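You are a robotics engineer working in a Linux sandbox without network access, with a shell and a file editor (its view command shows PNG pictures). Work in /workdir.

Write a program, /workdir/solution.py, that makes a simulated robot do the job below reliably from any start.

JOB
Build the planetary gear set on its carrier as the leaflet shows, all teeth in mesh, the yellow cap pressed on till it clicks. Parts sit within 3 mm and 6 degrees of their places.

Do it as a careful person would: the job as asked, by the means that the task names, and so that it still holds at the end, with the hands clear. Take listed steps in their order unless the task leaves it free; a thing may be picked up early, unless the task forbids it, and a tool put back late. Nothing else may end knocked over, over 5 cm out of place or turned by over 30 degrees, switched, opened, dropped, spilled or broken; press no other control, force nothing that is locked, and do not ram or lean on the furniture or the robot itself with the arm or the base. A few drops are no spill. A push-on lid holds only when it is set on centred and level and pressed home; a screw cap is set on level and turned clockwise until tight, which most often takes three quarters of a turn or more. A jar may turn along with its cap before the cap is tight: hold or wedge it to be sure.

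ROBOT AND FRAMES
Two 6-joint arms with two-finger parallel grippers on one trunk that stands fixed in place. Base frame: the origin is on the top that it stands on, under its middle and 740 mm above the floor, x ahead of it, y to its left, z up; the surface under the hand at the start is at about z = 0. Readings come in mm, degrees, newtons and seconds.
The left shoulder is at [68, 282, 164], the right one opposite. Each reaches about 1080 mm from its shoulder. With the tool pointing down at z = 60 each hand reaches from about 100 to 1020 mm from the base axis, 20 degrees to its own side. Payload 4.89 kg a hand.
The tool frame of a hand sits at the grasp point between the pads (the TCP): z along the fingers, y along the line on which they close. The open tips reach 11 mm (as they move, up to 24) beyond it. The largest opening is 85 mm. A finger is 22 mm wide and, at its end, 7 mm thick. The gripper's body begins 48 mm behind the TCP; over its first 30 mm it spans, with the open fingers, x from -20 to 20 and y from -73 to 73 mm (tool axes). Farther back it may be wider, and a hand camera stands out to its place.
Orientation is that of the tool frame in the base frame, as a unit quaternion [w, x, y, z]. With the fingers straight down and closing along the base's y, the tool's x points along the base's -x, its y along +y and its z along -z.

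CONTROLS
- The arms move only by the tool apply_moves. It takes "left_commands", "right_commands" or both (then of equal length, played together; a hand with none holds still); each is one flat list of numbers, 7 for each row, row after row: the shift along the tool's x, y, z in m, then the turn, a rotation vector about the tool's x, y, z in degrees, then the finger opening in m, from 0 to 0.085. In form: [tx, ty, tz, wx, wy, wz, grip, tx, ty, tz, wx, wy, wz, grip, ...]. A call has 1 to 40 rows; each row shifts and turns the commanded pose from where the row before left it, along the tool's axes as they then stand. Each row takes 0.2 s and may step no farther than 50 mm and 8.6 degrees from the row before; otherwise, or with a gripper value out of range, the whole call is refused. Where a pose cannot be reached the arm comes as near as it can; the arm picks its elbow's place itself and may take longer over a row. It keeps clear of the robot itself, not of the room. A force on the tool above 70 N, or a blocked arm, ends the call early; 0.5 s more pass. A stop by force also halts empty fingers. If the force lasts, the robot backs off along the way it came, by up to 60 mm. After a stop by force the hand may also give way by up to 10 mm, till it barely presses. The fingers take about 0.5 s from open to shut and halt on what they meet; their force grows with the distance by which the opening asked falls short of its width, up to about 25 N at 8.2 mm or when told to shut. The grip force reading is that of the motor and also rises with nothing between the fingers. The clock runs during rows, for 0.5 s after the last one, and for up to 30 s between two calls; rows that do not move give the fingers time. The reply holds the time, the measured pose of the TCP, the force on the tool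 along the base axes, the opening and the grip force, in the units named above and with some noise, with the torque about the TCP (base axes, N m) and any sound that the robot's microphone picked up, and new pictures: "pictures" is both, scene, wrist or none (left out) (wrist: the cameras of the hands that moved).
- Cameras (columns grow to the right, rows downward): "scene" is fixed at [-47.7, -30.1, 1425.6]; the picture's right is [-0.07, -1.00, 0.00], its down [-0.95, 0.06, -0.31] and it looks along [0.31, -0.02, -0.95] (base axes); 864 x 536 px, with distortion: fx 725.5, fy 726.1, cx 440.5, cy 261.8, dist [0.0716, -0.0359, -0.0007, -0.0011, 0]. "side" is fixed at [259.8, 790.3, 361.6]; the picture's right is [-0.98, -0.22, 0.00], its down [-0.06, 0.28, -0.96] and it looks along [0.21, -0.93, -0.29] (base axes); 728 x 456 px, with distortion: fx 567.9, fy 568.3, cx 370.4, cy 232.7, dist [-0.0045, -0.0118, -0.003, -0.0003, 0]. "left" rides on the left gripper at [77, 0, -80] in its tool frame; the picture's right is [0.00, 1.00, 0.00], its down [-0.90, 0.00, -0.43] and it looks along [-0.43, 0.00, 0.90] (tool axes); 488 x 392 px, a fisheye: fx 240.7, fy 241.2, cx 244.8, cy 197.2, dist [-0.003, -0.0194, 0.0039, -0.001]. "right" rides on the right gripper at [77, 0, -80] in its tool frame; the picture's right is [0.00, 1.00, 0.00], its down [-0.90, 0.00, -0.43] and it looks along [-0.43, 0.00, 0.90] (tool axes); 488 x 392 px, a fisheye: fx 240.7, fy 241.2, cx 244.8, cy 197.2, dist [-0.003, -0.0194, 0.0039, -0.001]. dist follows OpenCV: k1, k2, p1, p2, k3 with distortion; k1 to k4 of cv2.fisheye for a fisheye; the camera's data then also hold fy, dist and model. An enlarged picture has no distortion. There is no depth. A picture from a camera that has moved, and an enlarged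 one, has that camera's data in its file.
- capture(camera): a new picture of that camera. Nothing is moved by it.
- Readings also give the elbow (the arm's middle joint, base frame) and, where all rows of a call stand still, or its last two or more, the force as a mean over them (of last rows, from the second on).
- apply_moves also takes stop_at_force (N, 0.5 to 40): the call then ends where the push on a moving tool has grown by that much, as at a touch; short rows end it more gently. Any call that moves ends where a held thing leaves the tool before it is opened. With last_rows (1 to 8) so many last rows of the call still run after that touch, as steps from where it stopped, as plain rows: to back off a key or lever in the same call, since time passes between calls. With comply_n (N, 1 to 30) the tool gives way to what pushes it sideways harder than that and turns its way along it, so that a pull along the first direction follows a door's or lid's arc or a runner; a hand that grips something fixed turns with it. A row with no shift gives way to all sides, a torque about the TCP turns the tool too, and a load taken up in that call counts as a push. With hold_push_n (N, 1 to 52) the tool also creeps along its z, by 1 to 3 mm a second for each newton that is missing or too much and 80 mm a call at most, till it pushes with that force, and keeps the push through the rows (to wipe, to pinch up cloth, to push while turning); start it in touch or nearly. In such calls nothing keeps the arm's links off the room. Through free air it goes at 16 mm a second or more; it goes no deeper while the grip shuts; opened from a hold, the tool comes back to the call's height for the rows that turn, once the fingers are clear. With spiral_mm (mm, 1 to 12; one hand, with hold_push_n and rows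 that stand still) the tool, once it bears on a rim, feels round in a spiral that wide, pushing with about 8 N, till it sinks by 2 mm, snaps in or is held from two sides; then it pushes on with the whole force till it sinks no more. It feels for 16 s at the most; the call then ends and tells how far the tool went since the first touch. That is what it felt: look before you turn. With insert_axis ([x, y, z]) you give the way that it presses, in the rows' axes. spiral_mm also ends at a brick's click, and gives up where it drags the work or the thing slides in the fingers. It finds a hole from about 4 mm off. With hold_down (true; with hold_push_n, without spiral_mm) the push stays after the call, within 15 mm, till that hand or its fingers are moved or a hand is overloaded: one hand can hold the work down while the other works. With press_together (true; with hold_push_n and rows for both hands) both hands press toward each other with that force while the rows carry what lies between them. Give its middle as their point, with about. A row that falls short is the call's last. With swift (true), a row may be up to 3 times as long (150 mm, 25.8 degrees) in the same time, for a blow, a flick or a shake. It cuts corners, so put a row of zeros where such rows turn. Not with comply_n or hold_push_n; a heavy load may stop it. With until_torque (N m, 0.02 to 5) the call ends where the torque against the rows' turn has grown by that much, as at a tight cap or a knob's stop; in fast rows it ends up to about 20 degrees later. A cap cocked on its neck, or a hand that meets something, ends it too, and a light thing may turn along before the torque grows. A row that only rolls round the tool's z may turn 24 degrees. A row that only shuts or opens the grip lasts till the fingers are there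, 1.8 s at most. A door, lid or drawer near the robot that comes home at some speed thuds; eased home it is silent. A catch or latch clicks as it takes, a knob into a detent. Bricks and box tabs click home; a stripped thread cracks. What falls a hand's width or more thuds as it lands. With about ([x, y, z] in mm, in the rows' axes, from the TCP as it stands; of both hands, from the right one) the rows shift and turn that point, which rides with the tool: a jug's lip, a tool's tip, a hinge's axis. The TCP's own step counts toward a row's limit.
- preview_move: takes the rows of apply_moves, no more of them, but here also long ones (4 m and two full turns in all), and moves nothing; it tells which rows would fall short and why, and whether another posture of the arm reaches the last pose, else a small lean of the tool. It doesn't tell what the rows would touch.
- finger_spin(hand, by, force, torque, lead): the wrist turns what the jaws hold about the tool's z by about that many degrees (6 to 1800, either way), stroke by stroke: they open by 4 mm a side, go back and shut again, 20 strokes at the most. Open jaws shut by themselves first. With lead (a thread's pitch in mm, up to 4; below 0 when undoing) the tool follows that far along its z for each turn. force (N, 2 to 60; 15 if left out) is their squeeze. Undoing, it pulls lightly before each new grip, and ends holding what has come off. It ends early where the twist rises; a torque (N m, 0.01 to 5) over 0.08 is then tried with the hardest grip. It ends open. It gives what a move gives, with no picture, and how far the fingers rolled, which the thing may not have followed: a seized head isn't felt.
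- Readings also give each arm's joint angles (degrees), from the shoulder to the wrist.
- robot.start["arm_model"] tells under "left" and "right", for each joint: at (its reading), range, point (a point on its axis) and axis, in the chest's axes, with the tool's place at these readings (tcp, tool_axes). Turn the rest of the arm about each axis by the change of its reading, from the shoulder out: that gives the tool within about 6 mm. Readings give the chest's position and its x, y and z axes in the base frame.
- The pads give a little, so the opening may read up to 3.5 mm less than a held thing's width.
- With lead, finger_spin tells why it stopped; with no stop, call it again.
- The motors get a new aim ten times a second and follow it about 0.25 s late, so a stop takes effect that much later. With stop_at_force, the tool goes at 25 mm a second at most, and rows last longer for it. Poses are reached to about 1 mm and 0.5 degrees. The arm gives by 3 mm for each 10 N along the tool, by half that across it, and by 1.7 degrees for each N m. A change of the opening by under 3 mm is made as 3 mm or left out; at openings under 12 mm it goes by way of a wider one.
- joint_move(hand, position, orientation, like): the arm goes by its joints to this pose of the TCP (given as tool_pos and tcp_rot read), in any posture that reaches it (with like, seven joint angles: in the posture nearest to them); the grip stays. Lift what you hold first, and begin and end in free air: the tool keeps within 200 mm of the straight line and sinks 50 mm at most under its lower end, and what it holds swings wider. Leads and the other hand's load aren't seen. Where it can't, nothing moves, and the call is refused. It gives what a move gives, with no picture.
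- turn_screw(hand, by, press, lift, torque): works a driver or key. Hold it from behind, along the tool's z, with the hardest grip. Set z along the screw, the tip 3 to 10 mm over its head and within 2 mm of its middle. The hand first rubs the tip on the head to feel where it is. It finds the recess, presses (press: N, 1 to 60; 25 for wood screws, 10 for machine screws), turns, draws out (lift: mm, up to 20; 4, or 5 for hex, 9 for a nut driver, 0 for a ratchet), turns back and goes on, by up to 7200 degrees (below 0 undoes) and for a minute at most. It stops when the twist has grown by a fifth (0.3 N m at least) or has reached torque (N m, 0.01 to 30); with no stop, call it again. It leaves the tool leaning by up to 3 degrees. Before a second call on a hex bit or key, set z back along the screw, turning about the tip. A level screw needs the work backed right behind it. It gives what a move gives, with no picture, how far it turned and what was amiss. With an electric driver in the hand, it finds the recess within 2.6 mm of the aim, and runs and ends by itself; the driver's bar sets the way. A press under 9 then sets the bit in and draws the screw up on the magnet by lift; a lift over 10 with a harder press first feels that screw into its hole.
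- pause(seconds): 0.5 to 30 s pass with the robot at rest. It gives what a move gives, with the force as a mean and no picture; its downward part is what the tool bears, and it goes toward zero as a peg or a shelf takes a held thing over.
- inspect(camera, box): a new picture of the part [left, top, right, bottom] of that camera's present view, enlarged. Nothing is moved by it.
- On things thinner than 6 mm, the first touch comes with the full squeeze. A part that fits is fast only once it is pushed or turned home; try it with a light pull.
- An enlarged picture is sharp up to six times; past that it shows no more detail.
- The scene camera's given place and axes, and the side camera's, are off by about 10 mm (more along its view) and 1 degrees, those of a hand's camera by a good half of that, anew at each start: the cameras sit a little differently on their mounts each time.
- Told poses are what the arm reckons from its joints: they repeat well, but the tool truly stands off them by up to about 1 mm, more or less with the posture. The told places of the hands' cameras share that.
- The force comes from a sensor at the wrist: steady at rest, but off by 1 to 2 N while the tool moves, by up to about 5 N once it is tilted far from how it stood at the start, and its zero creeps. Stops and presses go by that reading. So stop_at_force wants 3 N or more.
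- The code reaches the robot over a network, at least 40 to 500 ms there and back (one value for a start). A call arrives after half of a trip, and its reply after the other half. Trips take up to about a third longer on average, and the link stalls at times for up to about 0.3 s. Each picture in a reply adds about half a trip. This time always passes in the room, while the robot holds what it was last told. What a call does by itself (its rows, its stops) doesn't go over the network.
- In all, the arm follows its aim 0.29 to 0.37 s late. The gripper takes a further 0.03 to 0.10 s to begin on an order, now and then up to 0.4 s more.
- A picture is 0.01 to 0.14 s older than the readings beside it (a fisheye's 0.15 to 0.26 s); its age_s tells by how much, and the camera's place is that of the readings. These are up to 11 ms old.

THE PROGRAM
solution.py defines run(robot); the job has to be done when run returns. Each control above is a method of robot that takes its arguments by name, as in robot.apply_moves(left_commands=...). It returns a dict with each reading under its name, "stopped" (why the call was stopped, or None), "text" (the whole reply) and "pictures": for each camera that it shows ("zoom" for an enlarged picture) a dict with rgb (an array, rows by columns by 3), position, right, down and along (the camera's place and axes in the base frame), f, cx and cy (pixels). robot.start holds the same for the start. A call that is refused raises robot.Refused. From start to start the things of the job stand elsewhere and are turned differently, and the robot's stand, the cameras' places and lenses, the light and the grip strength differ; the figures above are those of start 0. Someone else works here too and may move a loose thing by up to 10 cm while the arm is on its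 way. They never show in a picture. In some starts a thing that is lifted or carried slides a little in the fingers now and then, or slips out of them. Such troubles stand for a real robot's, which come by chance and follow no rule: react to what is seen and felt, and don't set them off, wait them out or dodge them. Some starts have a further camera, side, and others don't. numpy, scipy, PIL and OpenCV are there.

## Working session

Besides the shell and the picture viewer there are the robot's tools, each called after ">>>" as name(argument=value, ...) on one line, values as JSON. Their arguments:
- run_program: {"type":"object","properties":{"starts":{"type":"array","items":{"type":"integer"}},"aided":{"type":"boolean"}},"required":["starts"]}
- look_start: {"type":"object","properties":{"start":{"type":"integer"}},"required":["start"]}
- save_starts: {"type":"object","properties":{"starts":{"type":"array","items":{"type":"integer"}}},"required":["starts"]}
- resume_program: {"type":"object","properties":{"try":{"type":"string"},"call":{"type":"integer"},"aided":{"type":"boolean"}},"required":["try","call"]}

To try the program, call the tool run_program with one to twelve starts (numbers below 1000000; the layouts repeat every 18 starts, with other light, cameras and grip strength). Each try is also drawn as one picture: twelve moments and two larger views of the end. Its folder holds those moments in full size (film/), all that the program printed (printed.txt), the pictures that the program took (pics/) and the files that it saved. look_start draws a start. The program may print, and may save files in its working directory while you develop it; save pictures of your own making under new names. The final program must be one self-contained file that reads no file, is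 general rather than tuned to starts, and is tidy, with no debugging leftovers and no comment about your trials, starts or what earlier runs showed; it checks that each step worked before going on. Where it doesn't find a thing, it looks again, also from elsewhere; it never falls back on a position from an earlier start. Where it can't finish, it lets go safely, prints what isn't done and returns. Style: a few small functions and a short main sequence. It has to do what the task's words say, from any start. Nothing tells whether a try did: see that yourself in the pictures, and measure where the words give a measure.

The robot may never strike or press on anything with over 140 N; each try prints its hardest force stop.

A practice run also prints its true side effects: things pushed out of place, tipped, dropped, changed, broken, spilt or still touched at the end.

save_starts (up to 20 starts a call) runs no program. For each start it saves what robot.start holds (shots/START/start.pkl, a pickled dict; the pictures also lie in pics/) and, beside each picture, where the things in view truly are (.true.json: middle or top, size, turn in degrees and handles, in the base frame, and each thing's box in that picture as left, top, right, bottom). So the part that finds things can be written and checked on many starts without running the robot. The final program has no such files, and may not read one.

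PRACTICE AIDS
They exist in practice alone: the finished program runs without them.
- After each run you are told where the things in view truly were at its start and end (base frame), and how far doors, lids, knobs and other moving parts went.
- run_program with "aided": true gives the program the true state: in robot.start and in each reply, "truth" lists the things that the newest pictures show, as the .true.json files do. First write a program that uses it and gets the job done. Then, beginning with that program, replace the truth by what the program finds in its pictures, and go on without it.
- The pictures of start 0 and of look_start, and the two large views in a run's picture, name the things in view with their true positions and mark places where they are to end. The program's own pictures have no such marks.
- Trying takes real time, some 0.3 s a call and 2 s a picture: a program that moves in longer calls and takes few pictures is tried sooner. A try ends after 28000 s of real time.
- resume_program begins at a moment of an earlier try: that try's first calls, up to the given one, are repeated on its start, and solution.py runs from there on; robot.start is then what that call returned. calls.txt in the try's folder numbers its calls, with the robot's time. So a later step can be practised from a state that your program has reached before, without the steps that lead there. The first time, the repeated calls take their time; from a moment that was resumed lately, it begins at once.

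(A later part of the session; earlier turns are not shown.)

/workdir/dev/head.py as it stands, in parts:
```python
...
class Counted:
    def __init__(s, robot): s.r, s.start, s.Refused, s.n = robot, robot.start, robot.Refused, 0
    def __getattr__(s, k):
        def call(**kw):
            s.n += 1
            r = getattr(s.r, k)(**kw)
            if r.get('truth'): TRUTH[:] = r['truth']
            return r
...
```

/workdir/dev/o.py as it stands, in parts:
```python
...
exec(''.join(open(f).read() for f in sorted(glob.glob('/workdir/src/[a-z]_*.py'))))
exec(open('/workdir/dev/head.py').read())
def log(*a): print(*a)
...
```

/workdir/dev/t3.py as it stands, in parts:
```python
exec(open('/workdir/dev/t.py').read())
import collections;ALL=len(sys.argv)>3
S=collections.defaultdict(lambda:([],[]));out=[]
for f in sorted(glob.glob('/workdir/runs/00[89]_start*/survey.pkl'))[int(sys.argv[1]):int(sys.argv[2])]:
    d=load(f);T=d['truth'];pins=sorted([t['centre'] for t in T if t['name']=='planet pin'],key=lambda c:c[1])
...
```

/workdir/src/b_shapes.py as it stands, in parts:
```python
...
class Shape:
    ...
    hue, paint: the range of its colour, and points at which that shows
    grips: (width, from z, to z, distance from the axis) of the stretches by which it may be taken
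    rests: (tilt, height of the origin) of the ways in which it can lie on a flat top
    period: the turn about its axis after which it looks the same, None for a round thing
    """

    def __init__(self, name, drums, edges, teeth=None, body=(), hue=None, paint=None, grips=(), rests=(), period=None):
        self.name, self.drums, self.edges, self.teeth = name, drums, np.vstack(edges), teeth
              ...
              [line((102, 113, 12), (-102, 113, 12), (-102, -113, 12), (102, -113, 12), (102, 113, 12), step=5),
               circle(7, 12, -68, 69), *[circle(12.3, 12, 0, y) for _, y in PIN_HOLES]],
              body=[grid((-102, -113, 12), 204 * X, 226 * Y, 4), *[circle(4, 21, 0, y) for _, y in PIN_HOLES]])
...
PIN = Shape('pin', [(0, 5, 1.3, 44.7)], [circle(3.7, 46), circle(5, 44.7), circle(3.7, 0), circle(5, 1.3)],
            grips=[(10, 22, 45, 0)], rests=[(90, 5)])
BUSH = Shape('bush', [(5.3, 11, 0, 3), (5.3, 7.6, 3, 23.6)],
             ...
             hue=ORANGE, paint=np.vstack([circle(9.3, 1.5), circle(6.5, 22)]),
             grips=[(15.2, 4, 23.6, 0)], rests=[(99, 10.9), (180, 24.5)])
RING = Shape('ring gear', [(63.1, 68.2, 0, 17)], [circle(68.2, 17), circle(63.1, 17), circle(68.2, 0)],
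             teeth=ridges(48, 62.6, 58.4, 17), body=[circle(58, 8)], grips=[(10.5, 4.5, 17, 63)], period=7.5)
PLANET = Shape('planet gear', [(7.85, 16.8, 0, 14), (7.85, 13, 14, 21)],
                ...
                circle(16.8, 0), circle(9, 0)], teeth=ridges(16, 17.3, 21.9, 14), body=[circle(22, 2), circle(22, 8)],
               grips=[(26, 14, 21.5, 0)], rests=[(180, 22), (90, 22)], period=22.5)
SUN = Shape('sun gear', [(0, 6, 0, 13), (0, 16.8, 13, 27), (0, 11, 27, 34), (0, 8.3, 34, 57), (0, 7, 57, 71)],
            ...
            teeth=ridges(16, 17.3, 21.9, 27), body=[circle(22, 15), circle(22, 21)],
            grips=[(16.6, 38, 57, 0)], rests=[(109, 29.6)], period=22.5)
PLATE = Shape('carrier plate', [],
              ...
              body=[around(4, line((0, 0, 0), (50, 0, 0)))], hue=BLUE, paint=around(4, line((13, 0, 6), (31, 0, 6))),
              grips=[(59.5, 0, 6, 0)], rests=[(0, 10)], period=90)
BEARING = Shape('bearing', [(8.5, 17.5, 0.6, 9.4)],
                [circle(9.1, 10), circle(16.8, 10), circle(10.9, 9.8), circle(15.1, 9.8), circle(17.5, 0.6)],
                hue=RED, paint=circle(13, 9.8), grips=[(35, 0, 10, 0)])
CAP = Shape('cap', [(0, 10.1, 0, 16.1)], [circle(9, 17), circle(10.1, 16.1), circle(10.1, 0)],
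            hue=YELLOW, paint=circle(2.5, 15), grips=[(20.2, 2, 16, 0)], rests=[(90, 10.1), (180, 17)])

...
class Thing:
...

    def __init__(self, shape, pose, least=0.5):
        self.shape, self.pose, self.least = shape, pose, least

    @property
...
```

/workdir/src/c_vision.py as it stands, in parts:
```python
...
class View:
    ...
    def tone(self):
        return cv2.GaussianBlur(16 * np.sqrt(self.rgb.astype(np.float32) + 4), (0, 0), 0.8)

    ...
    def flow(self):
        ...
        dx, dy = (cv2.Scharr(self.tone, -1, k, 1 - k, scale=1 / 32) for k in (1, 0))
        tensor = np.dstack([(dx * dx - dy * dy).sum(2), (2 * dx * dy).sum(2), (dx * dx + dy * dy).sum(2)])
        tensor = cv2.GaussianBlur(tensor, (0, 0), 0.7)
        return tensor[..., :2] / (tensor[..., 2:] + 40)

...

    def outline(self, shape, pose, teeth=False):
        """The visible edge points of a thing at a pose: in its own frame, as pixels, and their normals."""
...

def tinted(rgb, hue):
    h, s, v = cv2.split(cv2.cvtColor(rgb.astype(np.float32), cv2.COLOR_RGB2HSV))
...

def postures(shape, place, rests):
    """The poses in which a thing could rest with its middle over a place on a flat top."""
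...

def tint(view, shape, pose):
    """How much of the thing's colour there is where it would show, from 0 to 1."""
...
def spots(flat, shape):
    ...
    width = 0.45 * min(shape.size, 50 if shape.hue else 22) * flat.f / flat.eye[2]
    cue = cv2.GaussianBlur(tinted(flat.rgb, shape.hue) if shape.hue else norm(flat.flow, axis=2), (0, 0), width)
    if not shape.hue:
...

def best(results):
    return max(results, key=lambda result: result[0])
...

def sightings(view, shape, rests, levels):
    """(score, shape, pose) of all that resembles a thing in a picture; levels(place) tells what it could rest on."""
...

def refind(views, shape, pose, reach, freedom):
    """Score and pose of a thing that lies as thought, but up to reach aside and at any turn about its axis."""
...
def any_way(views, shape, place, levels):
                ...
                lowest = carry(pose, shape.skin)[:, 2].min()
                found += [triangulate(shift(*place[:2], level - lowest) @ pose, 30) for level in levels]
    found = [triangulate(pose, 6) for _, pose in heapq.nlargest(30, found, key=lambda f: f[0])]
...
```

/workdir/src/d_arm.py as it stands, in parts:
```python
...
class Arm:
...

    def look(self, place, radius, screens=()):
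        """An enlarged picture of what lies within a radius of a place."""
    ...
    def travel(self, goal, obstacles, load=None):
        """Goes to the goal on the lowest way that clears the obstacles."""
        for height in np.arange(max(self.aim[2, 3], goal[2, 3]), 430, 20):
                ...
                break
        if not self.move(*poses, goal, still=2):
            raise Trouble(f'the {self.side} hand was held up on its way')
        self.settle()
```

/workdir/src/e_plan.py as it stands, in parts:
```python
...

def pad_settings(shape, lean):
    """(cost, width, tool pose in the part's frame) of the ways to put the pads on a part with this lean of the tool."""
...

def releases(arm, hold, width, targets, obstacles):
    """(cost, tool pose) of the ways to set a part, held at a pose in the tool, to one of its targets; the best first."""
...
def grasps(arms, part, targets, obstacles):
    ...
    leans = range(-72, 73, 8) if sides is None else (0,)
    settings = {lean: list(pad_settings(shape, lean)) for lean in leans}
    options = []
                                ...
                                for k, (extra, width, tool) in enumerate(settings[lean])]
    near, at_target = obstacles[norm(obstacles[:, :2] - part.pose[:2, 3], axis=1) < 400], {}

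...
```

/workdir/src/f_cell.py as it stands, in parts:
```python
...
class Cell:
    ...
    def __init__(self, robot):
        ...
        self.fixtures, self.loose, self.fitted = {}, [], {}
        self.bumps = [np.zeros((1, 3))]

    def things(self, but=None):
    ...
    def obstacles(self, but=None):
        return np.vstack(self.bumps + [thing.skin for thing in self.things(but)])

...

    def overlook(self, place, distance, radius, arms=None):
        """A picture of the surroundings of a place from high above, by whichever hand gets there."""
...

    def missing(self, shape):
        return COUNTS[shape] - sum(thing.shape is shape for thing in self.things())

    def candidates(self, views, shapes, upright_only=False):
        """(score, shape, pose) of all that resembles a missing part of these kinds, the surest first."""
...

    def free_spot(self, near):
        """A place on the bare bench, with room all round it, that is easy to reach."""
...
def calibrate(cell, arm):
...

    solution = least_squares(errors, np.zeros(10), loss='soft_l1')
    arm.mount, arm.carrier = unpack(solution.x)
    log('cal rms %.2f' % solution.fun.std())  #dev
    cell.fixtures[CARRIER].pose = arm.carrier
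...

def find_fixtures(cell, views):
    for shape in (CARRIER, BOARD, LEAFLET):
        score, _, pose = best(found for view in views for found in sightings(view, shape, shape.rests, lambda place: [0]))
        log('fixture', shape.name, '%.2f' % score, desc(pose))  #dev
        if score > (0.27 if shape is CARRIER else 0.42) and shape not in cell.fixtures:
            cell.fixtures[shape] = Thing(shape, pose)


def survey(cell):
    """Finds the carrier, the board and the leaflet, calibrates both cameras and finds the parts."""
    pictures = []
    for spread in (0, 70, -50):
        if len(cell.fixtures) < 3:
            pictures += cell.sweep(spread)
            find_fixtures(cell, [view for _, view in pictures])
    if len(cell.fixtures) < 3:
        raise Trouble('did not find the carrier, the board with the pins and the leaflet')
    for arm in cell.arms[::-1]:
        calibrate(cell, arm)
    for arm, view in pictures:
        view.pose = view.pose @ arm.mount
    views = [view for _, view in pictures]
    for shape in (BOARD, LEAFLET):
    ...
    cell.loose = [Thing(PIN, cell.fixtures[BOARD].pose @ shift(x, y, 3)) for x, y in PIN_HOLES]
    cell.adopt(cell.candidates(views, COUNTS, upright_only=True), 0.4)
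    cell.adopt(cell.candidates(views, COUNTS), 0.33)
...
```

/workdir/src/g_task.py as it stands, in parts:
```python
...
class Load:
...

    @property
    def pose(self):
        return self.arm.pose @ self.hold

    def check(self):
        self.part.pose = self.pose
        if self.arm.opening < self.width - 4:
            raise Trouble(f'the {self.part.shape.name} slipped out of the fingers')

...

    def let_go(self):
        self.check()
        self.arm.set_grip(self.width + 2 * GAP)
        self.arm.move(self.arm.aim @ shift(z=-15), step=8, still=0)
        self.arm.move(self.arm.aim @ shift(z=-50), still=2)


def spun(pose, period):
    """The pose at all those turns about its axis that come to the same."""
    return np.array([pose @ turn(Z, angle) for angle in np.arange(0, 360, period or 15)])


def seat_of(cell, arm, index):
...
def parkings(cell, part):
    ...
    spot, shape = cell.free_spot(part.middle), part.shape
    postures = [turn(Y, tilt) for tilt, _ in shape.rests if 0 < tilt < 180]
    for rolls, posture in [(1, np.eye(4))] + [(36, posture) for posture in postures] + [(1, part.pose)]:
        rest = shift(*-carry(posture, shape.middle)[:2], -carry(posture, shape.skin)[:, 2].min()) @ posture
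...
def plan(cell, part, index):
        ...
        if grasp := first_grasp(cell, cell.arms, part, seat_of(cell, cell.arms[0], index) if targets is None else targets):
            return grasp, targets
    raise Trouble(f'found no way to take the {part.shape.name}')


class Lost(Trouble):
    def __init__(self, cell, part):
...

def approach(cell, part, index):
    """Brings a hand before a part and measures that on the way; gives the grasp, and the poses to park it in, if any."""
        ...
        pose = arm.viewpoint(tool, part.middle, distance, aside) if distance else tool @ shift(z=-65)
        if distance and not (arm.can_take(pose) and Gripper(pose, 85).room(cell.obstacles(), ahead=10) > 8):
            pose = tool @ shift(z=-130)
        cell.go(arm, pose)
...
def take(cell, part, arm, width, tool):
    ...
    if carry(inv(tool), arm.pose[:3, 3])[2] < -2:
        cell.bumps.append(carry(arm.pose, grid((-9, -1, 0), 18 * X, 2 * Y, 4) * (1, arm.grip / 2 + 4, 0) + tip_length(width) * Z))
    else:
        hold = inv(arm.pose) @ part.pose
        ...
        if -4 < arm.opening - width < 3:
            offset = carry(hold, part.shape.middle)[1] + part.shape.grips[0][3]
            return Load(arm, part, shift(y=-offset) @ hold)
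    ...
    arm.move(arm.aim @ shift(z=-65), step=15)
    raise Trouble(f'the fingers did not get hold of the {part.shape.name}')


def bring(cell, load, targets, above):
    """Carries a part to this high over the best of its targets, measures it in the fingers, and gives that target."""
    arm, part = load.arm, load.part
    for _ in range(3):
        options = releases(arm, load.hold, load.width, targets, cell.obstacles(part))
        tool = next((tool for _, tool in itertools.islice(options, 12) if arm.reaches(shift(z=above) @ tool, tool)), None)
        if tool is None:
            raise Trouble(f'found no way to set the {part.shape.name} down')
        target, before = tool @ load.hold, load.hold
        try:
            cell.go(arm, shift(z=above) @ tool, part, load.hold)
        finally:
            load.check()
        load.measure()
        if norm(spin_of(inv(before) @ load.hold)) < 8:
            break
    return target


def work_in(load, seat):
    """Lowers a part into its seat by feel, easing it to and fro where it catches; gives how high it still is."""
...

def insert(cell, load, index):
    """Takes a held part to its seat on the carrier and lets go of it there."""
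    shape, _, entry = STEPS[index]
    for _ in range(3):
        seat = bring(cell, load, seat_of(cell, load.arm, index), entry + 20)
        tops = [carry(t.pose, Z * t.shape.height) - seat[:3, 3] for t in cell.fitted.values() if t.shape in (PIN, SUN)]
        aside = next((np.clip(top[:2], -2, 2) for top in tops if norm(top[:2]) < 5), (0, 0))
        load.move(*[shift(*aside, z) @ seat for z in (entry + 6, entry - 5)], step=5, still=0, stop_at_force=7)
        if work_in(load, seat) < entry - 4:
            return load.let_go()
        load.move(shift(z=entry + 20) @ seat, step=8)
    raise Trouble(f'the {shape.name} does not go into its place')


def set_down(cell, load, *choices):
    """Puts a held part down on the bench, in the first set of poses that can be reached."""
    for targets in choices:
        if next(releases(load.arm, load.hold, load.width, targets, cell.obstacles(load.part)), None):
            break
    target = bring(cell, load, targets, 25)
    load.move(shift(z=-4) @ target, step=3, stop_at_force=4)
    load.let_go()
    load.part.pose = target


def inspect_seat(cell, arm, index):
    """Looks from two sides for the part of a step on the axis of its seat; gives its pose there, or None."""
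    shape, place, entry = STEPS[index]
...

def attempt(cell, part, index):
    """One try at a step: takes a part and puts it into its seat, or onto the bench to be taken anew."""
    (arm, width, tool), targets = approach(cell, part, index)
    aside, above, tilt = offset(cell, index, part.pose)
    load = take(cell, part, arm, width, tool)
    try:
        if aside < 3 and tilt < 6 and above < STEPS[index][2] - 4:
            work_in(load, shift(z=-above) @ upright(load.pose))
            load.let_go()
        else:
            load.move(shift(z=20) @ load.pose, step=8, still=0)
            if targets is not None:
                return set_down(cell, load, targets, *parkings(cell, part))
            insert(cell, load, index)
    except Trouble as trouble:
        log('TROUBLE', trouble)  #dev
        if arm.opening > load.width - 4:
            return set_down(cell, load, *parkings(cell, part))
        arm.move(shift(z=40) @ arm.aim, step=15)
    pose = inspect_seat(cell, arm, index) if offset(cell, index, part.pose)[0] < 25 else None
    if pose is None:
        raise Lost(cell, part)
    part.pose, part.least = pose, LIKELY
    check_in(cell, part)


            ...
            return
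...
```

```bash
cd /workdir && cat > /tmp/e1.py <<'EOF'
exec(open('/workdir/dev/ed.py').read())
f='b_shapes.py'
cut(f,'    grips: (width','    period: the turn','''    grips: (width, z to which the fingers may reach, z of the free end) of the stretches by which it may be taken
    wall: how far from the axis these lie
    side: the tilt of the axis when it lies on its side
''')
cut(f,'    def __init__(self, name, drums','        walls =','''    def __init__(self, name, drums, edges, teeth=None, body=(), hue=None, paint=None, grips=(), wall=0, side=None, period=None):
        self.name, self.drums, self.edges, self.teeth = name, drums, np.vstack(edges), teeth
        self.hue, self.paint, self.grips, self.wall, self.side, self.period = hue, paint, grips, wall, side, period
''')
sub(f,"circle(7, 12, -68, 69), *[circle(12.3, 12, 0, y) for _, y in PIN_HOLES]],","circle(7, 12, -68, 69), *[circle(12.3, 12, 0, y) for _, y in PIN_HOLES], *[circle(5.7, 12, *xy) for xy in PIN_HOLES]],")
sub(f,"grips=[(10, 22, 45, 0)], rests=[(90, 5)])","grips=[(10, 21.5, 45)], side=90)")
sub(f,"grips=[(15.2, 4, 23.6, 0)], rests=[(99, 10.9), (180, 24.5)])","grips=[(15.2, 3.5, 23.6), (22, 18.5, 0)], side=99)")
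sub(f,"grips=[(10.5, 4.5, 17, 63)]","grips=[(10.5, 3.8, 17)], wall=63")
sub(f,"grips=[(26, 14, 21.5, 0)], rests=[(180, 22), (90, 22)]","grips=[(26, 14, 21.5), (43, -4, 13), (43, 18, 0)], side=90")
sub(f,"grips=[(16.6, 38, 57, 0)], rests=[(109, 29.6)]","grips=[(16.6, 37.3, 57)], side=109")
sub(f,"grips=[(59.5, 0, 6, 0)], rests=[(0, 10)]","grips=[(59.5, -0.5, 6)]")
sub(f,"grips=[(35, 0, 10, 0)]","grips=[(35, -0.5, 10)]")
sub(f,"grips=[(20.2, 2, 16, 0)], rests=[(90, 10.1), (180, 17)])","grips=[(20.2, 1.3, 16), (20.2, 16, 0)], side=90)")
sub(f,"""    def __init__(self, shape, pose, least=0.5):
        self.shape, self.pose, self.least = shape, pose, least
""","""    def __init__(self, shape, pose, least=None):
        self.shape, self.pose, self.least = shape, pose, least or (0.47 if shape in (PIN, RING) else 0.62)
""")

f='c_vision.py'
sub(f,"    def outline(self, shape",'''    def plan(self, scale):
        """The whole picture as from straight above."""
        corners = self.ground(np.array([(0, 0), (0, 1), (1, 0), (1, 1)]) * self.rgb.shape[1::-1], 0)
        return self.overhead((corners.min(axis=0) + corners.max(axis=0)) / 2, min(np.ptp(corners, axis=0).max() / 2, 330), scale)

    def bare(self, things):
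        """Which pixels show the bench or a flat top, and nothing else of these things."""
        mask = np.zeros(self.rgb.shape[:2], np.uint8)
        for thing in things:
            pixels = self.project(carry(thing.pose, thing.shape.edges[:, :3]) if thing.shape in (BOARD, CARRIER) else thing.skin)
            mask[tuple(pixels[self.shows(pixels)].astype(int).T[::-1])] = 1
        return (cv2.dilate(mask, cv2.getStructuringElement(cv2.MORPH_ELLIPSE, (15, 15))) == 0) & self.rgb.any(axis=2)

    def outline(self, shape''')
sub(f,"def tinted(rgb, hue):",'''def blur(image, width):
    return cv2.GaussianBlur(image.astype(np.float32), (0, 0), width)


def peaks(cue, spacing, least):
    """The pixels at which a map has its local maxima."""
    return np.argwhere((cue == cv2.dilate(cue, np.ones((int(spacing), int(spacing))))) & (cue > least))[:, ::-1]


def tinted(rgb, hue):''')
sub(f,"return cv2.GaussianBlur(16 * np.sqrt(self.rgb.astype(np.float32) + 4), (0, 0), 0.8)","return blur(15.8 * np.sqrt(self.rgb + 4.0), 0.8)")
sub(f,"""        tensor = np.dstack([(dx * dx - dy * dy).sum(2), (2 * dx * dy).sum(2), (dx * dx + dy * dy).sum(2)])
        tensor = cv2.GaussianBlur(tensor, (0, 0), 0.7)
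        return tensor[..., :2] / (tensor[..., 2:] + 40)""","""        tensor = blur(np.dstack([(dx * dx - dy * dy).sum(2), (2 * dx * dy).sum(2), (dx * dx + dy * dy).sum(2)]), 0.7)
        return tensor[..., :2] / (tensor[..., 2:] + 39)""")
cut(f,'def postures(','def tint(','''def standing(shape, place):
    """The poses in which a thing could stand upright at a place."""
    if shape in (BOARD, LEAFLET):
        yaws = np.arange(-20, 21, 1.25)
    else:
        yaws = np.arange(0, shape.period, min(shape.period / 3, 4)) if shape.period else [0]
    return [shift(*place) @ turn(Z, yaw) for yaw in yaws]


''')
cut(f,"    cue = cv2.GaussianBlur(tinted(flat","def best(",'''    if shape.hue:
        return peaks(blur(tinted(flat.rgb, shape.hue), width), 2 * width, 0.04)
    return peaks(blur(norm(flat.flow, axis=2), width) - 0.8 * norm(blur(flat.flow, width), axis=2), 2 * width, 0.04)


def patches(view, hue, things):
    """(score, place) of whatever stands out from the bench, by this colour or else by its edges, and is none of the things."""
    flat = view.plan(1)
    bare = flat.bare(things)
    if hue:
        odd, busy = bare * tinted(flat.rgb, hue), 0.7
    else:
        odd = bare * np.clip(norm(flat.tone - cv2.medianBlur(flat.tone.astype(np.uint8), 81), axis=2) / 20 - 0.4, 0, 1)
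        flow = flat.flow * bare[..., None]
        busy = np.maximum(blur(norm(flow, axis=2), 8) - 0.6 * norm(blur(flow, 8), axis=2), 0)
    cue = np.sqrt(blur(odd, 8) * busy) * (1 - 2.5 * blur(odd, 60))
    return [(cue[y, x], flat.ground(np.array([x, y]), 12)) for x, y in peaks(cue, 35, 0.12)]


def bins(view, things):
    """The places on the bench that are taken by something large and brightly coloured, other than the things."""
    flat = view.plan(1)
    taken = blur(flat.bare(things) * (tinted(flat.rgb, ORANGE) + tinted(flat.rgb, BLUE)), 20) > 0.3
    return flat.ground(10 * np.argwhere(taken[::10, ::10])[:, ::-1], 0)


''')
cut(f,'def sightings(','def refind(','''def sightings(view, shape, levels):
    """(score, shape, pose) of all that resembles an upright thing in a picture; levels(place) tells what it could stand on."""
    scale = np.clip(50 / shape.size, 0.35, 1.4)
    flat = view.plan(scale)
    for pixel in spots(flat, shape):
        for level in levels(flat.ground(pixel, shape.height / 2)) + [10] * (shape is PLATE):
            poses = standing(shape, flat.ground(pixel, level + shape.height / 2) - shape.middle)
            score, pose = guess(flat, shape, poses, len(flat.rgb) / scale / 4 if shape.size > 60 else 20)
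            yield score, shape, pose


''')
sub(f,"found += [triangulate(shift(*place[:2], level - lowest) @ pose, 30) for level in levels]","found += [triangulate(shift(*place[:2], level - lowest) @ pose, 35) for level in levels]")

f='e_plan.py'
cut(f,'def pad_settings(','def releases(','''def pad_settings(shape, grip, lean):
    """(cost, tool pose in the part's frame) of the ways to put the pads on a stretch of a part with this lean of the tool."""
    (width, deep, end), sine = grip, np.sin(np.radians(lean))
    frame = shift(0, shape.wall, end) @ turn(X, 180 * (deep > end))
    for across in (0, -4, 4, -7, 7) if lean else (0,):
        for depth in np.arange(abs(end - deep) - 1.7 - 11 * abs(sine) - across * sine, 3.9, -2.5):
            overlap = min(depth, (11 - across * np.sign(lean)) / (abs(sine) + 1e-6))
            yield (4 * shape.grips.index(grip) + abs(lean) / 16 + abs(across) / 7 + 12 / overlap,
                   frame @ shift(z=-depth) @ DOWN @ turn(Y, lean) @ shift(-across, 0, -tip_length(width)))


''')
cut(f,"    settings = {lean:","    near, at_target",'''    settings = {(grip, lean): found for grip in shape.grips for lean in leans if (found := list(pad_settings(shape, grip, lean)))}
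    options = []
    for pose in [part.pose] + [part.pose @ shift(z=shape.height) @ turn(X, 180)] * (shape is PIN):
        for side in np.arange(0, 360, 10) + bearing_of(pose[2, :2]) if sides is None else sides:
            turned = pose @ turn(Z, side)
            for (grip, lean), found in settings.items():
                rough = turned @ found[0][1]
                for arm in [arm for arm in arms if tilt_of(rough) > 120 and arm.can_take(rough)]:
                    cost = (180 - tilt_of(rough)) / 16 + (arm.heading(rough) / 90) ** 2 + norm(pose[:2, 3] - arm.base) / 100
                    options += [(cost + extra, (arm, grip[0], turned @ tool, pose, (arm, grip, lean, k)))
                                for k, (extra, tool) in enumerate(found)]
''')

f='f_cell.py'
sub(f,"        self.bumps = [np.zeros((1, 3))]\n","        self.clutter, self.decoys = np.zeros((1, 3)), []\n")
sub(f,"np.vstack(self.bumps + [thing.skin for thing in self.things(but)])","np.vstack([self.clutter] + [thing.skin for thing in self.things(but)])")
cut(f,'    def overlook(','    def missing(','''    def has_room(self, arm, pose):
        """Whether the open hand can be at a pose, well clear of everything."""
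        hand = Gripper(pose, 85)
        return arm.can_take(pose) and hand.lowest() > 20 and hand.room(self.obstacles(), ahead=12) > 8

    def overlook(self, place, distance, radius, arms=None):
        """A list with (arm, picture) of the surroundings of a place from high above, if a hand gets there."""
        for lean in (0, 15, 30, 45):
            for arm in sorted(arms or self.arms, key=lambda arm: norm(arm.base - place[:2])):
                pose = arm.viewpoint(arm.facing(place, 0) @ turn(Y, lean), place, distance, aside=0.15 * distance)
                if self.has_room(arm, pose) and arm.reaches(pose):
                    arm.grip = 85.0
                    self.go(arm, pose)
                    return [(arm, self.look(arm, place, radius) if radius < 120 else arm.look(place, radius))]
        return []

    def sweep(self, spread=0):
        """Pictures of the whole bench, each with the arm that took it."""
        places = [(470 + spread, 440 + spread), (460 + spread, 130 - spread), (150 - spread, 110 + spread), (180, 380 + spread)]
        return [picture for arm in self.arms for x, y in places
                for picture in self.overlook(np.array([x, np.copysign(y, arm.base[1]), 0.0]), 420, 200, [arm])]

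    def is_free(self, shape, place, spread=0.0):
        """Whether a part could have its middle at a place: on the bench, and not in the robot or in another thing."""
        x, y, _ = carry(inv(self.fixtures[LEAFLET].pose), place)
        others = [t for t in self.loose if (t.shape is RING) == (shape is RING)]
        others += [t for t in self.fitted.values() if (t.shape.hue, t.shape.period) == (shape.hue, shape.period)]
        return not (x > 0 and abs(y) < 240 or place[0] < -60 or abs(place[1]) > 700 or norm(place[:2]) < 70
                    or any(norm(place[:2] - arm.base) < 110 for arm in self.arms)
                    or norm(self.clutter - place * (1, 1, 0), axis=1).min() < 12
                    or shape is RING and norm(place[:2] - self.fixtures[CARRIER].pose[:2, 3]) < 15 and place[2] < 30
                    or any(norm((t.middle - place)[:2]) < 9 + spread * max(t.shape.size, shape.size) for t in others))

    def trust(self, place):
        """A weight that falls each time that something at this place has turned out not to be the part."""
        return 0.7 ** sum(norm((decoy - place)[:2]) < 20 for decoy in self.decoys)

''')
cut(f,'    def candidates(','    def free_spot(','''    def candidates(self, views, shapes):
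        """(score, shape, pose) of all that resembles a missing part of these kinds that stands upright, the surest first."""
        found = [sighting for view in views for shape in shapes if self.missing(shape) for sighting in sightings(view, shape, self.levels)]
        return sorted(found, key=lambda sighting: -sighting[0])

    def adopt(self, candidates, least):
        for score, shape, pose in candidates:
            if score > least and self.missing(shape) and self.is_free(shape, carry(pose, shape.middle), 0.35):
                log('adopt', shape.name, '%.2f' % score, desc(pose))  #dev
                self.loose.append(Thing(shape, pose))

''')
sub(f,"""    solution = least_squares(errors, np.zeros(10), loss='soft_l1')
""","""    solution = least_squares(errors, least_squares(errors, np.zeros(10), loss='soft_l1').x, loss='cauchy')
""")
sub(f,"log('cal rms %.2f' % solution.fun.std())","log('cal rms %.2f median %.2f' % (solution.fun.std(), np.median(abs(solution.fun))))")
cut(f,'def find_fixtures(','def survey(','''def find_fixtures(cell, views):
    """Takes note of the carrier, of the board with the pins, and of the leaflet that stands behind them."""
    for shape, least in ((CARRIER, 0.14), (BOARD, 0.38), (LEAFLET, 0.38)):
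        found = [sighting for view in views for sighting in sightings(view, shape, lambda place: [0])]
        ahead = cell.fixtures[CARRIER].pose[0, 3] if shape is LEAFLET else 0
        score, _, pose = best([(0, None, None)] + [sighting for sighting in found if 70 < sighting[2][0, 3] - ahead < 400 + 300 * (not ahead)])
        log('fixture', shape.name, '%.2f' % score, desc(pose))  #dev
        if score < least:
            return
        cell.fixtures[shape] = Thing(shape, pose)


def distinct(hints):
    """The places of (score, place) pairs, the best first, without those next to a better one."""
    places = []
    for _, place in sorted(hints, key=lambda hint: -hint[0]):
        if all(norm((place - other)[:2]) > 25 for other in places):
            places.append(place)
    return places


''')
cut(f,"    cell.adopt(cell.candidates(views, COUNTS, upright_only","","""    candidates = cell.candidates(views, COUNTS)
    cell.adopt(candidates, SURE)
    taken = np.vstack([bins(view, cell.things()) for view in views])
    taken = taken[taken[:, 0] > cell.fixtures[CARRIER].pose[0, 3] + 80]
    cell.clutter = np.vstack([cell.clutter] + [taken + z * Z for z in (0, 30, 60, 90)])
    log('bins', len(taken), taken.min(axis=0, initial=9999), taken.max(axis=0, initial=-9999))  #dev
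    cell.adopt(candidates, 0.35)
    for v in views: shot('sweep', v, [(t.shape, t.pose) for t in cell.things()])  #dev
    for shape in COUNTS:
        while cell.missing(shape):
            search(cell, shape, views=views)
    cell.decoys = distinct([patch for view in views for patch in patches(view, None, cell.things())])


def study(cell, shape, place):
    \"\"\"Finds out from two sides how a part lies near a place; gives a score and the pose.\"\"\"
    radius, found = shape.size + 40, [(0, None)]
    for arm, first in cell.overlook(place, max(200, 2.6 * radius), radius):
        poses = [arm.aim @ shift(*aside) for aside in (70 * Y, -70 * Y, 70 * X, -70 * X)]
        cell.go(arm, next((pose for pose in poses if cell.has_room(arm, pose) and arm.reaches(pose)), arm.aim))
        views = [first, cell.look(arm, place, radius)]
        found += [(score, pose) for score, pose in any_way(views, shape, place, cell.levels(place))
                  if cell.is_free(shape, carry(pose, shape.middle)) and carry(pose, shape.skin)[:, 2].min() > -4]
        s, p = best(found); log('study', shape.name, place, '%.2f' % s, desc(p) if s else ''); [shot('study', v, [(shape, p)] if s else []) for v in views]  #dev
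    return best(found)


def leads(cell, shape, views, near):
    \"\"\"The places in some pictures at which a part of this kind might lie, the likeliest first.\"\"\"
    hints = [(score, carry(pose, shape.middle)) for score, _, pose in cell.candidates(views, [shape]) if score > 0.2]
    if shape is not RING:
        hints += [patch for view in views for patch in patches(view, shape.hue, cell.things())]
    hints = [(score * cell.trust(place), place) for score, place in hints if cell.is_free(shape, place)]
    log('hints', [('%.2f' % s, p.round()) for s, p in sorted(hints, key=lambda h: -h[0])[:5]])  #dev
    return distinct(hints if near is None else hints + [(0.35 * cell.trust(near), np.r_[near[:2], cell.levels(near)[-1] + 12])])


def search(cell, shape, near=None, views=None):
    \"\"\"Looks for a part of this kind round a place or in pictures at hand, then all over the bench, then from elsewhere.\"\"\"
    found = [(0, None)]
    for spread in (None, 0, 70) if views or near is not None else (0, 70):
        if spread is not None or not views:
            views = [view for _, view in (cell.overlook(near * (1, 1, 0), 300, 150) if spread is None else cell.sweep(spread))]
        for v in views: shot('search', v)  #dev
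        for place in leads(cell, shape, views, near)[:5]:
            score, pose = study(cell, shape, place)
            if score > LIKELY:
                found.append((score * cell.trust(carry(pose, shape.middle)) ** 0.5, Thing(shape, pose, least=0.65 * score)))
            if best(found)[0] > SURE:
                break
            cell.decoys.append(place)
        if best(found)[0] > (SURE if spread is None else 0):
            return cell.loose.append(best(found)[1])
    raise Trouble(f'found no {shape.name}')
""")

f='g_task.py'
sub(f,"""    postures = [turn(Y, tilt) for tilt, _ in shape.rests if 0 < tilt < 180]
    for rolls, posture in [(1, np.eye(4))] + [(36, posture) for posture in postures] + [(1, part.pose)]:""","""    for rolls, posture in [(1, np.eye(4))] + ([(36, turn(Y, shape.side))] if shape.side else []) + [(1, part.pose)]:""")
sub(f,"""        if distance and not (arm.can_take(pose) and Gripper(pose, 85).room(cell.obstacles(), ahead=10) > 8):
""","""        if distance and not cell.has_room(arm, pose):
""")
sub(f,"""        cell.bumps.append(carry(arm.pose, grid((-9, -1, 0), 18 * X, 2 * Y, 4) * (1, arm.grip / 2 + 4, 0) + tip_length(width) * Z))
""","""        tips = grid((-9, -1, 0), 18 * X, 2 * Y, 4) * (1, arm.grip / 2 + 4, 0) + tip_length(width) * Z
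        cell.clutter = np.vstack([cell.clutter, carry(arm.pose, tips)])
""")
sub(f,"part.shape.grips[0][3]","part.shape.wall")
sub(f,"""    raise Trouble(f'the fingers did not get hold of the {part.shape.name}')""","""    cell.decoys.append(part.middle)
    raise Lost(cell, part)""")
sub(f,"""    load = take(cell, part, arm, width, tool)
""","""    load = take(cell, part, arm, width, tool)
    maybe_drop(load)  #dev
""")
EOF
python3 /tmp/e1.py && ./mk.sh && grep -n "bumps\|rests" src/*
```

```text
(no output)
```

```bash
cd /workdir && cat > /tmp/e2.py <<'EOF'
exec(open('/workdir/dev/ed.py').read())
f='d_arm.py'
sub(f,'''        """Goes to the goal on the lowest way that clears the obstacles."""''','''        """Goes to the goal on the lowest way that clears the obstacles; tells whether it got there."""''')
sub(f,"""        if not self.move(*poses, goal, still=2):
            raise Trouble(f'the {self.side} hand was held up on its way')
        self.settle()
""","""        arrived = self.move(*poses, goal, still=2)
        self.settle()
        return arrived
""")
f='f_cell.py'
cut(f,'    def go(','    def look(','''    def withdraw(self, but=None):
        """Takes the hands up and out of the way; tells whether they are there."""
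        return all([arm.travel(arm.rest, self.obstacles()) for arm in self.arms if arm is not but and norm(arm.aim - arm.rest) > 10])

    def go(self, arm, goal, part=None, hold=None):
        """Moves one hand to a pose, with the other out of its way; a held part rides at its hold."""
        if not (self.withdraw(arm) and arm.travel(goal, self.obstacles(part), None if part is None else carry(hold, part.shape.skin))):
            raise Trouble('a hand was held up on its way')

''')
f='g_task.py'
sub(f,'''    def let_go(self):
        self.check()
        self.arm.set_grip(self.width + 2 * GAP)
        self.arm.move(self.arm.aim @ shift(z=-15), step=8, still=0)
        self.arm.move(self.arm.aim @ shift(z=-50), still=2)
''','''    def let_go(self):
        self.part.pose = self.pose
        self.arm.set_grip(self.width + 2 * GAP)
        self.arm.move(self.arm.aim @ shift(z=-15), step=8, still=0)
        self.arm.move(self.arm.aim @ shift(z=-50), still=2)

    def put_down(self):
        """Lowers the part, if it is still in the fingers, till it touches something, and lets go of it."""
        if self.held:
            self.arm.move(shift(z=-4 - carry(self.pose, self.part.shape.skin)[:, 2].min()) @ self.arm.aim, step=3, stop_at_force=4)
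        self.let_go()
''')
sub(f,'''    def check(self):
        self.part.pose = self.pose
        if self.arm.opening < self.width - 4:
''','''    @property
    def held(self):
        return self.arm.opening > self.width - 4

    def check(self):
        if not self.held:
''')
cut(f,'def bring(','def work_in(','''def bring(cell, load, targets, above):
    """Carries a part to this high over the best of its targets and measures it in the fingers; gives that target, if any."""
    arm, part = load.arm, load.part
    for _ in range(3):
        options = releases(arm, load.hold, load.width, targets, cell.obstacles(part))
        tool = next((tool for _, tool in itertools.islice(options, 12) if arm.reaches(shift(z=above) @ tool, tool)), None)
        if tool is None:
            return None
        target, before = tool @ load.hold, load.hold
        cell.go(arm, shift(z=above) @ tool, part, load.hold)
        load.check()
        load.measure()
        if norm(spin_of(inv(before) @ load.hold)) < 8:
            break
    return target


''')
cut(f,'def insert(','def inspect_seat(','''def insert(cell, load, index):
    """Takes a held part to its seat on the carrier and lowers it there; tells whether it went in."""
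    entry = STEPS[index][2]
    for _ in range(3):
        seat = bring(cell, load, seat_of(cell, load.arm, index), entry + 20)
        if seat is None:
            break
        tops = [carry(t.pose, Z * t.shape.height) - seat[:3, 3] for t in cell.fitted.values() if t.shape in (PIN, SUN)]
        aside = next((np.clip(top[:2], -2, 2) for top in tops if norm(top[:2]) < 5), (0, 0))
        load.move(*[shift(*aside, z) @ seat for z in (entry + 6, entry - 5)], step=5, still=0, stop_at_force=7)
        if work_in(load, seat) < entry - 4:
            return True
        load.move(shift(z=entry + 20) @ seat, step=8)
    return False


def park(cell, load, *choices):
    """Puts a held part down on the bench, in the first set of poses that can be reached."""
    target = next((target for targets in choices if (target := bring(cell, load, targets, 25)) is not None), None)
    if target is None:
        raise Trouble(f'found no way to set the {load.part.shape.name} down')
    load.move(shift(z=5) @ target, step=8, still=0)
    load.put_down()
    load.part.pose, load.part.least = target, SURE


''')
cut(f,'def attempt(','def press_cap(','''def attempt(cell, part, index):
    """One try at a step: takes a part and puts it into its seat, or onto the bench to be taken anew."""
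    (arm, width, tool), targets = approach(cell, part, index)
    aside, above, tilt = offset(cell, index, part.pose)
    load = take(cell, part, arm, width, tool)
    maybe_drop(load)  #dev
    try:
        if aside < 3 and tilt < 6 and above < STEPS[index][2] - 4:
            work_in(load, shift(z=-above) @ upright(load.pose))
        else:
            load.move(shift(z=20) @ load.pose, step=8, still=0)
            if targets is not None or not insert(cell, load, index):
                return park(cell, load, *[targets] * (targets is not None), *parkings(cell, part))
        load.let_go()
    except Trouble as trouble:
        log('TROUBLE', trouble, load.pose[:3, 3])  #dev
        load.put_down()
    pose = inspect_seat(cell, arm, index) if offset(cell, index, part.pose)[0] < 25 else None
    if pose is None:
        raise Trouble(f'the {part.shape.name} is not in its place')
    part.pose, part.least = pose, LIKELY
    check_in(cell, part)


def install(cell, index):
    """Tries till the part of a step is seen to sit in its place; after a setback, it looks for the part anew."""
    shape = STEPS[index][0]
    for _ in range(10):
        parts = [thing for thing in cell.loose if thing.shape is shape]
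        part = min(parts, key=lambda part: offset(cell, index, part.pose)[0] / cell.trust(part.middle) ** 4)
        try:
            attempt(cell, part, index)
        except Trouble as trouble:
            log('TROUBLE', trouble, part.middle)  #dev
            cell.loose.remove(part)
            search(cell, shape, part.middle)
            check_in(cell, cell.loose[-1])
        if index in cell.fitted:
            return
    raise Trouble(f'could not fit the {shape.name}')


''')
cut(f,'class Lost(','def approach(','')
sub(f,"""            raise Lost(cell, part)
        part.pose = upright""","""            raise Trouble(f'the {shape.name} is not where it was')
        part.pose = upright""")
sub(f,"""    cell.decoys.append(part.middle)
    raise Lost(cell, part)""","""    cell.decoys.append(part.middle)
    raise Trouble(f'the fingers did not get hold of the {part.shape.name}')""")
sub(f,"""            return grasp, targets
    raise Trouble(f'found no way to take""","""            return grasp, targets
    cell.decoys.append(part.middle)
    raise Trouble(f'found no way to take""")
sub(f,"""            install(cell, index)
""","""            while index not in cell.fitted:
                install(cell, index)
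""") if 0 else None
sub(f,"""    shape = STEPS[index][0]
    for _ in range(10):
        parts =""","""    shape = STEPS[index][0]
    for _ in range(10):
        if index in cell.fitted:
            return
        parts =""")
sub(f,"""        if index in cell.fitted:
            return
    raise Trouble(f'could not fit the {shape.name}')""","""    if index not in cell.fitted:
        raise Trouble(f'could not fit the {shape.name}')""")
cut(f,"    except Trouble as trouble:\n        print('Not done","","""    except (Trouble, robot.Refused) as trouble:
        left = [shape.name for index, (shape, _, _) in enumerate(STEPS) if index not in cell.fitted]
        print(f'Not done: {trouble}. Still to be fitted: {", ".join(left) or "nothing, but the cap has to be pressed on"}.')
    if not cell.withdraw():
        print('A hand could not be taken clear.')
""")
s=open('/workdir/dev/head.py').read()
s=s.replace("""            r = getattr(s.r, k)(**kw)
""","""            dropped = k == 'apply_moves' and s.fuse and burn(s, kw)
            r = getattr(s.r, k)(**kw)
            if dropped: r['stopped'] = 'test drop'
""").replace("s.r, s.start, s.Refused, s.n = robot, robot.start, robot.Refused, 0","s.r, s.start, s.Refused, s.n, s.fuse = robot, robot.start, robot.Refused, 0, None")
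s+='''
DROP, RNG = {}, np.random.default_rng()
def maybe_drop(load):
    load.arm.robot.fuse = [load, RNG.integers(3, 20)] if RNG.random() < DROP.get(load.part.shape.name, DROP.get('all', 0)) else None
def burn(s, kw):
    load, n = s.fuse; key = load.arm.side + '_commands'
    if key not in kw: return False
    rows = np.array(kw[key]).reshape(-1, 7)
    if len(kw) > 1:
        s.fuse = None
        if RNG.random() < 0.5: return False
        rows, n = rows[:1] * 0, 0
        for k in list(kw): kw.pop(k)
    elif n >= len(rows):
        s.fuse[1] -= len(rows); return False
    s.fuse = None
    rows = np.vstack([rows[:n + 2], np.zeros((6, 7))]); rows[n:, 6] = min(85, load.width + 16) / 1000; rows[-4:, 6] = 0
    kw[key] = [float(v) for v in rows.ravel()]
    log('DROP', load.part.shape.name)
    return True
'''
open('/workdir/dev/head.py','w').write(s)
EOF
python3 /tmp/e2.py && ./mk.sh && sed -i "s/\\\\|LOST/\\\\|^DROP\\\\|^bins/" dev/rep.sh && cat dev/rep.sh && python3 -m pyflakes solution.py 2>&1 | head
```

```text
#!/bin/bash
# short report of runs
for d in "$@"; do echo "== $d $(tail -1 $d/printed.txt | cut -c1-100)"; grep -n 'STEP\|^DROP\|^bins\|TROUBLE\|^study\|^hints\|PRESS\|staged\|left the tool\|rms\|^held .* \(-\?[3-9]\|1[0-9]\)\.[0-9]* *\] turned' $d/log.txt | sed 's/  */ /g' | awk '/STEP/{st=$2; next} {print "  s" st, $0}' | sed 's/miss.*open/open/;s/array//g' | cut -c1-170 | head -${N:-24}; done
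python3.13: No module named pyflakes
```

```bash
cd /workdir && cat > dev/t5.py <<'EOF'
exec(open('/workdir/dev/t.py').read())
import types
def log(*a): MSG.append(' '.join(str(x) for x in a))
def shot(*a): pass
for f in sorted(glob.glob('/workdir/runs/00[89]_start*/survey.pkl'))[int(sys.argv[1]):int(sys.argv[2])]:
    MSG=[];d=load(f);T=d['truth'];t0=time.time();V=[mk(z) for z in d['HZ']]
    c=Cell.__new__(Cell); c.arms=[types.SimpleNamespace(base=np.array([60,s*420])) for s in (1,-1)]; c.fixtures,c.loose,c.fitted,c.clutter,c.decoys={},[],{},np.zeros((1,3)),[]
    find_fixtures(c,V)
    c.loose = [Thing(PIN, c.fixtures[BOARD].pose @ shift(x, y, 3)) for x, y in PIN_HOLES]
    cand=c.candidates(V,COUNTS); c.adopt(cand,SURE)
    taken=np.vstack([bins(v,c.things()) for v in V]); taken=taken[taken[:,0]>c.fixtures[CARRIER].pose[0,3]+80]
    c.clutter=np.vstack([c.clutter,taken]); c.adopt(cand,0.35)
    print(f[-14:-11],'%.0fs'%(time.time()-t0),' | '.join(' '.join(m.split()[1:6]) for m in MSG[:3]),'bins',len(taken),taken.min(0,initial=999)[:2].round(),taken.max(0,initial=-999)[:2].round())
    for t in c.loose:
        if t.shape is not CAP and min(norm(t.middle[:2]-x['centre'][:2]) for x in T if KIND[x['name']] is t.shape)>20: print('   FALSE',t.shape.name,t.middle)
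    for sh in COUNTS:
        if c.missing(sh):
            L=leads(c,sh,V,None); print('   missing',sh.name,[x['centre'] for x in T if KIND[x['name']] is sh and x['tilt']>20],MSG[-1].replace('array',''))
    print('   decoys',[p[:2].round().astype(int).tolist() for p in distinct([p for v in V for p in patches(v,None,c.things()) if p[0]>0.3 and c.is_free(PIN,p[1])])],flush=True)
EOF
(timeout 560 python3 dev/t5.py 0 7 > /tmp/a.txt 2>&1 & timeout 560 python3 dev/t5.py 7 14 > /tmp/b.txt 2>&1; wait); cat /tmp/a.txt /tmp/b.txt | cut -c1-260
```

```text
108 41s carrier 0.17 [390.44 -98.59 0. | board 0.69 [366.97 167.62 0. | leaflet 0.70 [605.22 -65.98 0. bins 140 [ 615. -690.] [ 675. -480.]
   decoys [[457, -437], [389, -479], [302, -305], [388, -401]]
109 41s carrier 0.45 [384.96 48.58 -0. | board 0.64 [364.09 313.18 -0. | leaflet 0.71 [593.76 65.69 0. bins 141 [ 622. -587.] [ 672. -347.]
   decoys [[458, -294], [388, -256], [387, -343], [354, 105]]
110 43s carrier 0.49 [382.1 -0.81 0. | board 0.56 [371.41 276.08 0. | leaflet 0.64 [606.93 135.96 -0. bins 157 [ 612. -650.] [ 672. -400.]
   missing bush [[333.0, 408.0, 9.0]] hints [('0.85', ([248.,  -9.,  12.])), ('0.84', ([243.,  -9.,  12.])), ('0.63', ([340., 416.,  12.])), ('0.61', ([339., 417.,  12.])), ('0.59', ([-59., 269.,  12.]))]
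   decoys [[341, 410], [382, -302], [229, -89], [451, -357], [626, -302], [650, -213], [380, -394], [259, -3], [458, 73], [526, 14]]
111 40s carrier 0.53 [381.03 95.52 -0. | board 0.69 [360.54 360.63 -0. | leaflet 0.56 [606.98 209.13 0. bins 165 [ 620. -522.] [ 670. -292.]
   decoys [[458, -252], [381, -281], [386, -205], [147, -42], [270, 8]]
112 38s carrier 0.33 [390.28 -9.46 0. | board 0.52 [365.33 263.81 0. | leaflet 0.49 [614.32 29.05 0. bins 138 [ 622. -650.] [ 672. -410.]
   missing sun gear [[552.0, 296.0, 18.0]] hints [('0.52', ([ 393., -308.,   12.])), ('0.46', ([554., 281.,  12.])), ('0.45', ([557., 308.,  12.])), ('0.45', ([530., 299.,  12.])), ('0.44', ([532., 285.,  12.]))]
   decoys [[393, -308], [554, 281], [557, 308], [530, 299], [461, -363], [391, -402], [163, -3]]
113 42s carrier 0.47 [377.33 -7.66 0. | board 0.50 [359.3 256.13 -0. | leaflet 0.64 [593.42 -14.21 0. bins 142 [ 620. -638.] [ 670. -398.]
   decoys [[384, -305], [382, -396], [453, -360], [632, -319], [457, -335], [633, 295], [654, 583], [432, -217]]
114 42s carrier 0.43 [383.46 -0.27 0. | board 0.52 [375.82 263.2 0. | leaflet 0.53 [614.11 -14.51 0. bins 141 [ 620. -641.] [ 670. -401.]
   decoys [[386, -393], [375, -288], [289, -8], [459, -335], [433, -310]]
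115 60s carrier 0.60 [339.07 -47.78 0. | board 0.54 [309.28 207.11 0. | leaflet 0.65 [526.75 -67.39 0. bins 248 [ 583. -690.] [ 673. -440.]
   decoys [[342, -443], [343, -358], [412, -400], [331, -334], [224, 111], [588, 641], [263, -126], [440, -44]]
117 40s carrier 0.54 [369.92 104.44 -0. | board 0.67 [349.15 370.32 -0. | leaflet 0.56 [587.78 221.56 0. bins 152 [ 623. -532.] [ 673. -292.]
   FALSE bush [225.68 311.39  12.25]
   decoys [[179, 198], [621, -83], [386, -212], [644, 631], [452, 35], [460, -246], [449, -42], [256, 105], [410, -83], [76, -116], [498, 61]]
119 59s carrier 0.57 [329.97 1.14 -0. | board 0.48 [310.53 267.42 -0. | leaflet 0.65 [569.34 27.55 0. bins 288 [ 570. -679.] [ 670. -389.]
   decoys [[344, -302], [407, -357], [331, -395]]
121 40s carrier 0.47 [382.2 -4.03 0. | board 0.54 [357.69 265.4 0. | leaflet 0.78 [598.19 57.34 0. bins 152 [ 614. -641.] [ 674. -401.]
   decoys [[389, -304], [455, -357], [641, 590], [621, 302], [390, -400], [435, -218]]
123 41s carrier 0.43 [377.92 2.71 0. | board 0.52 [367.82 264.87 0. | leaflet 0.56 [599.06 -48.14 0. bins 165 [ 611. -649.] [ 671. -399.]
   missing bush [[489.0, 371.0, 9.0]] hints [('0.63', ([487., 369.,  12.])), ('0.30', ([495., 370.,  12.])), ('0.28', ([319., 126.,  12.]))]
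   decoys [[485, 369], [382, -300], [449, -355], [379, -393], [201, 105], [634, -290], [224, 73], [431, -213]]
124 40s carrier 0.49 [383.65 -10.15 0. | board 0.53 [363.52 256.74 0. | leaflet 0.75 [599.71 129.38 -0. bins 121 [ 632. -650.] [ 672. -410.]
   FALSE ring gear [380.28  -2.02  42.5 ]
   decoys [[389, -312], [458, -359], [385, -398], [252, -268], [253, -353], [268, -315]]
```

```bash
cd /workdir && cat > /tmp/e3.py <<'EOF'
exec(open('/workdir/dev/ed.py').read())
f='c_vision.py'
sub(f,"def sightings(view, shape, levels):","def sightings(view, shape, levels=None):")
sub(f,"for level in levels(flat.ground(pixel, shape.height / 2)) + [10] * (shape is PLATE):","for level in [0] if shape.size > 60 else [0, 10] if shape is PLATE else levels(flat.ground(pixel, shape.height / 2)):")
f='f_cell.py'
sub(f,"sightings(view, shape, lambda place: [0])","sightings(view, shape)")
sub(f,"for score, place in hints if cell.is_free(shape, place)]","for score, place in hints if cell.is_free(shape, place, 0.25)]")
EOF
python3 /tmp/e3.py; cat > /tmp/t.py <<'EOF'
exec(open('/workdir/dev/t.py').read())
ims=[]
for st in ('008_start108','009_start112'):
  d=load(f'/workdir/runs/{st}/survey.pkl');V=[mk(z) for z in d['HZ']]
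  for k,v in enumerate(V):
    s,_,p=best(sightings(v,CARRIER)); fl=v.plan(50/CARRIER.size)
    if s>0.05:
        print(k,'%.2f'%s,p[:3,3],tint(fl,CARRIER,p),slide(fl,CARRIER,p,5)[0], refind([v],CARRIER,p,10,(9,9,9,3,3,3))[0]); 
        if s>.12: cv2.imwrite(f'v/c{len(ims)}.png',draw(v,[(CARRIER,p)])); ims.append(f'v/c{len(ims)}.png')
print(ims)
EOF
python3 /tmp/t.py; python3 mont.py v/a.png 3 600 v/c0.png v/c1.png v/c2.png
```

```text
1 0.17 [390.44 -98.59   0.  ] 0.5714286 0.3070213496685028 0.15664527
5 0.12 [385.94 -95.66  -0.  ] 0.35714287 0.3274904489517212 0.26529622
1 0.33 [385.41  -3.92  -0.  ] 0.5714286 0.5880478620529175 0.26245478
4 0.05 [ 674.77 -462.37   -0.  ] 0.5 0.10267728567123413 0.058658015
5 0.33 [390.28  -9.46   0.  ] 0.5714286 0.5816105604171753 0.6126722
['v/c0.png', 'v/c1.png', 'v/c2.png']
```

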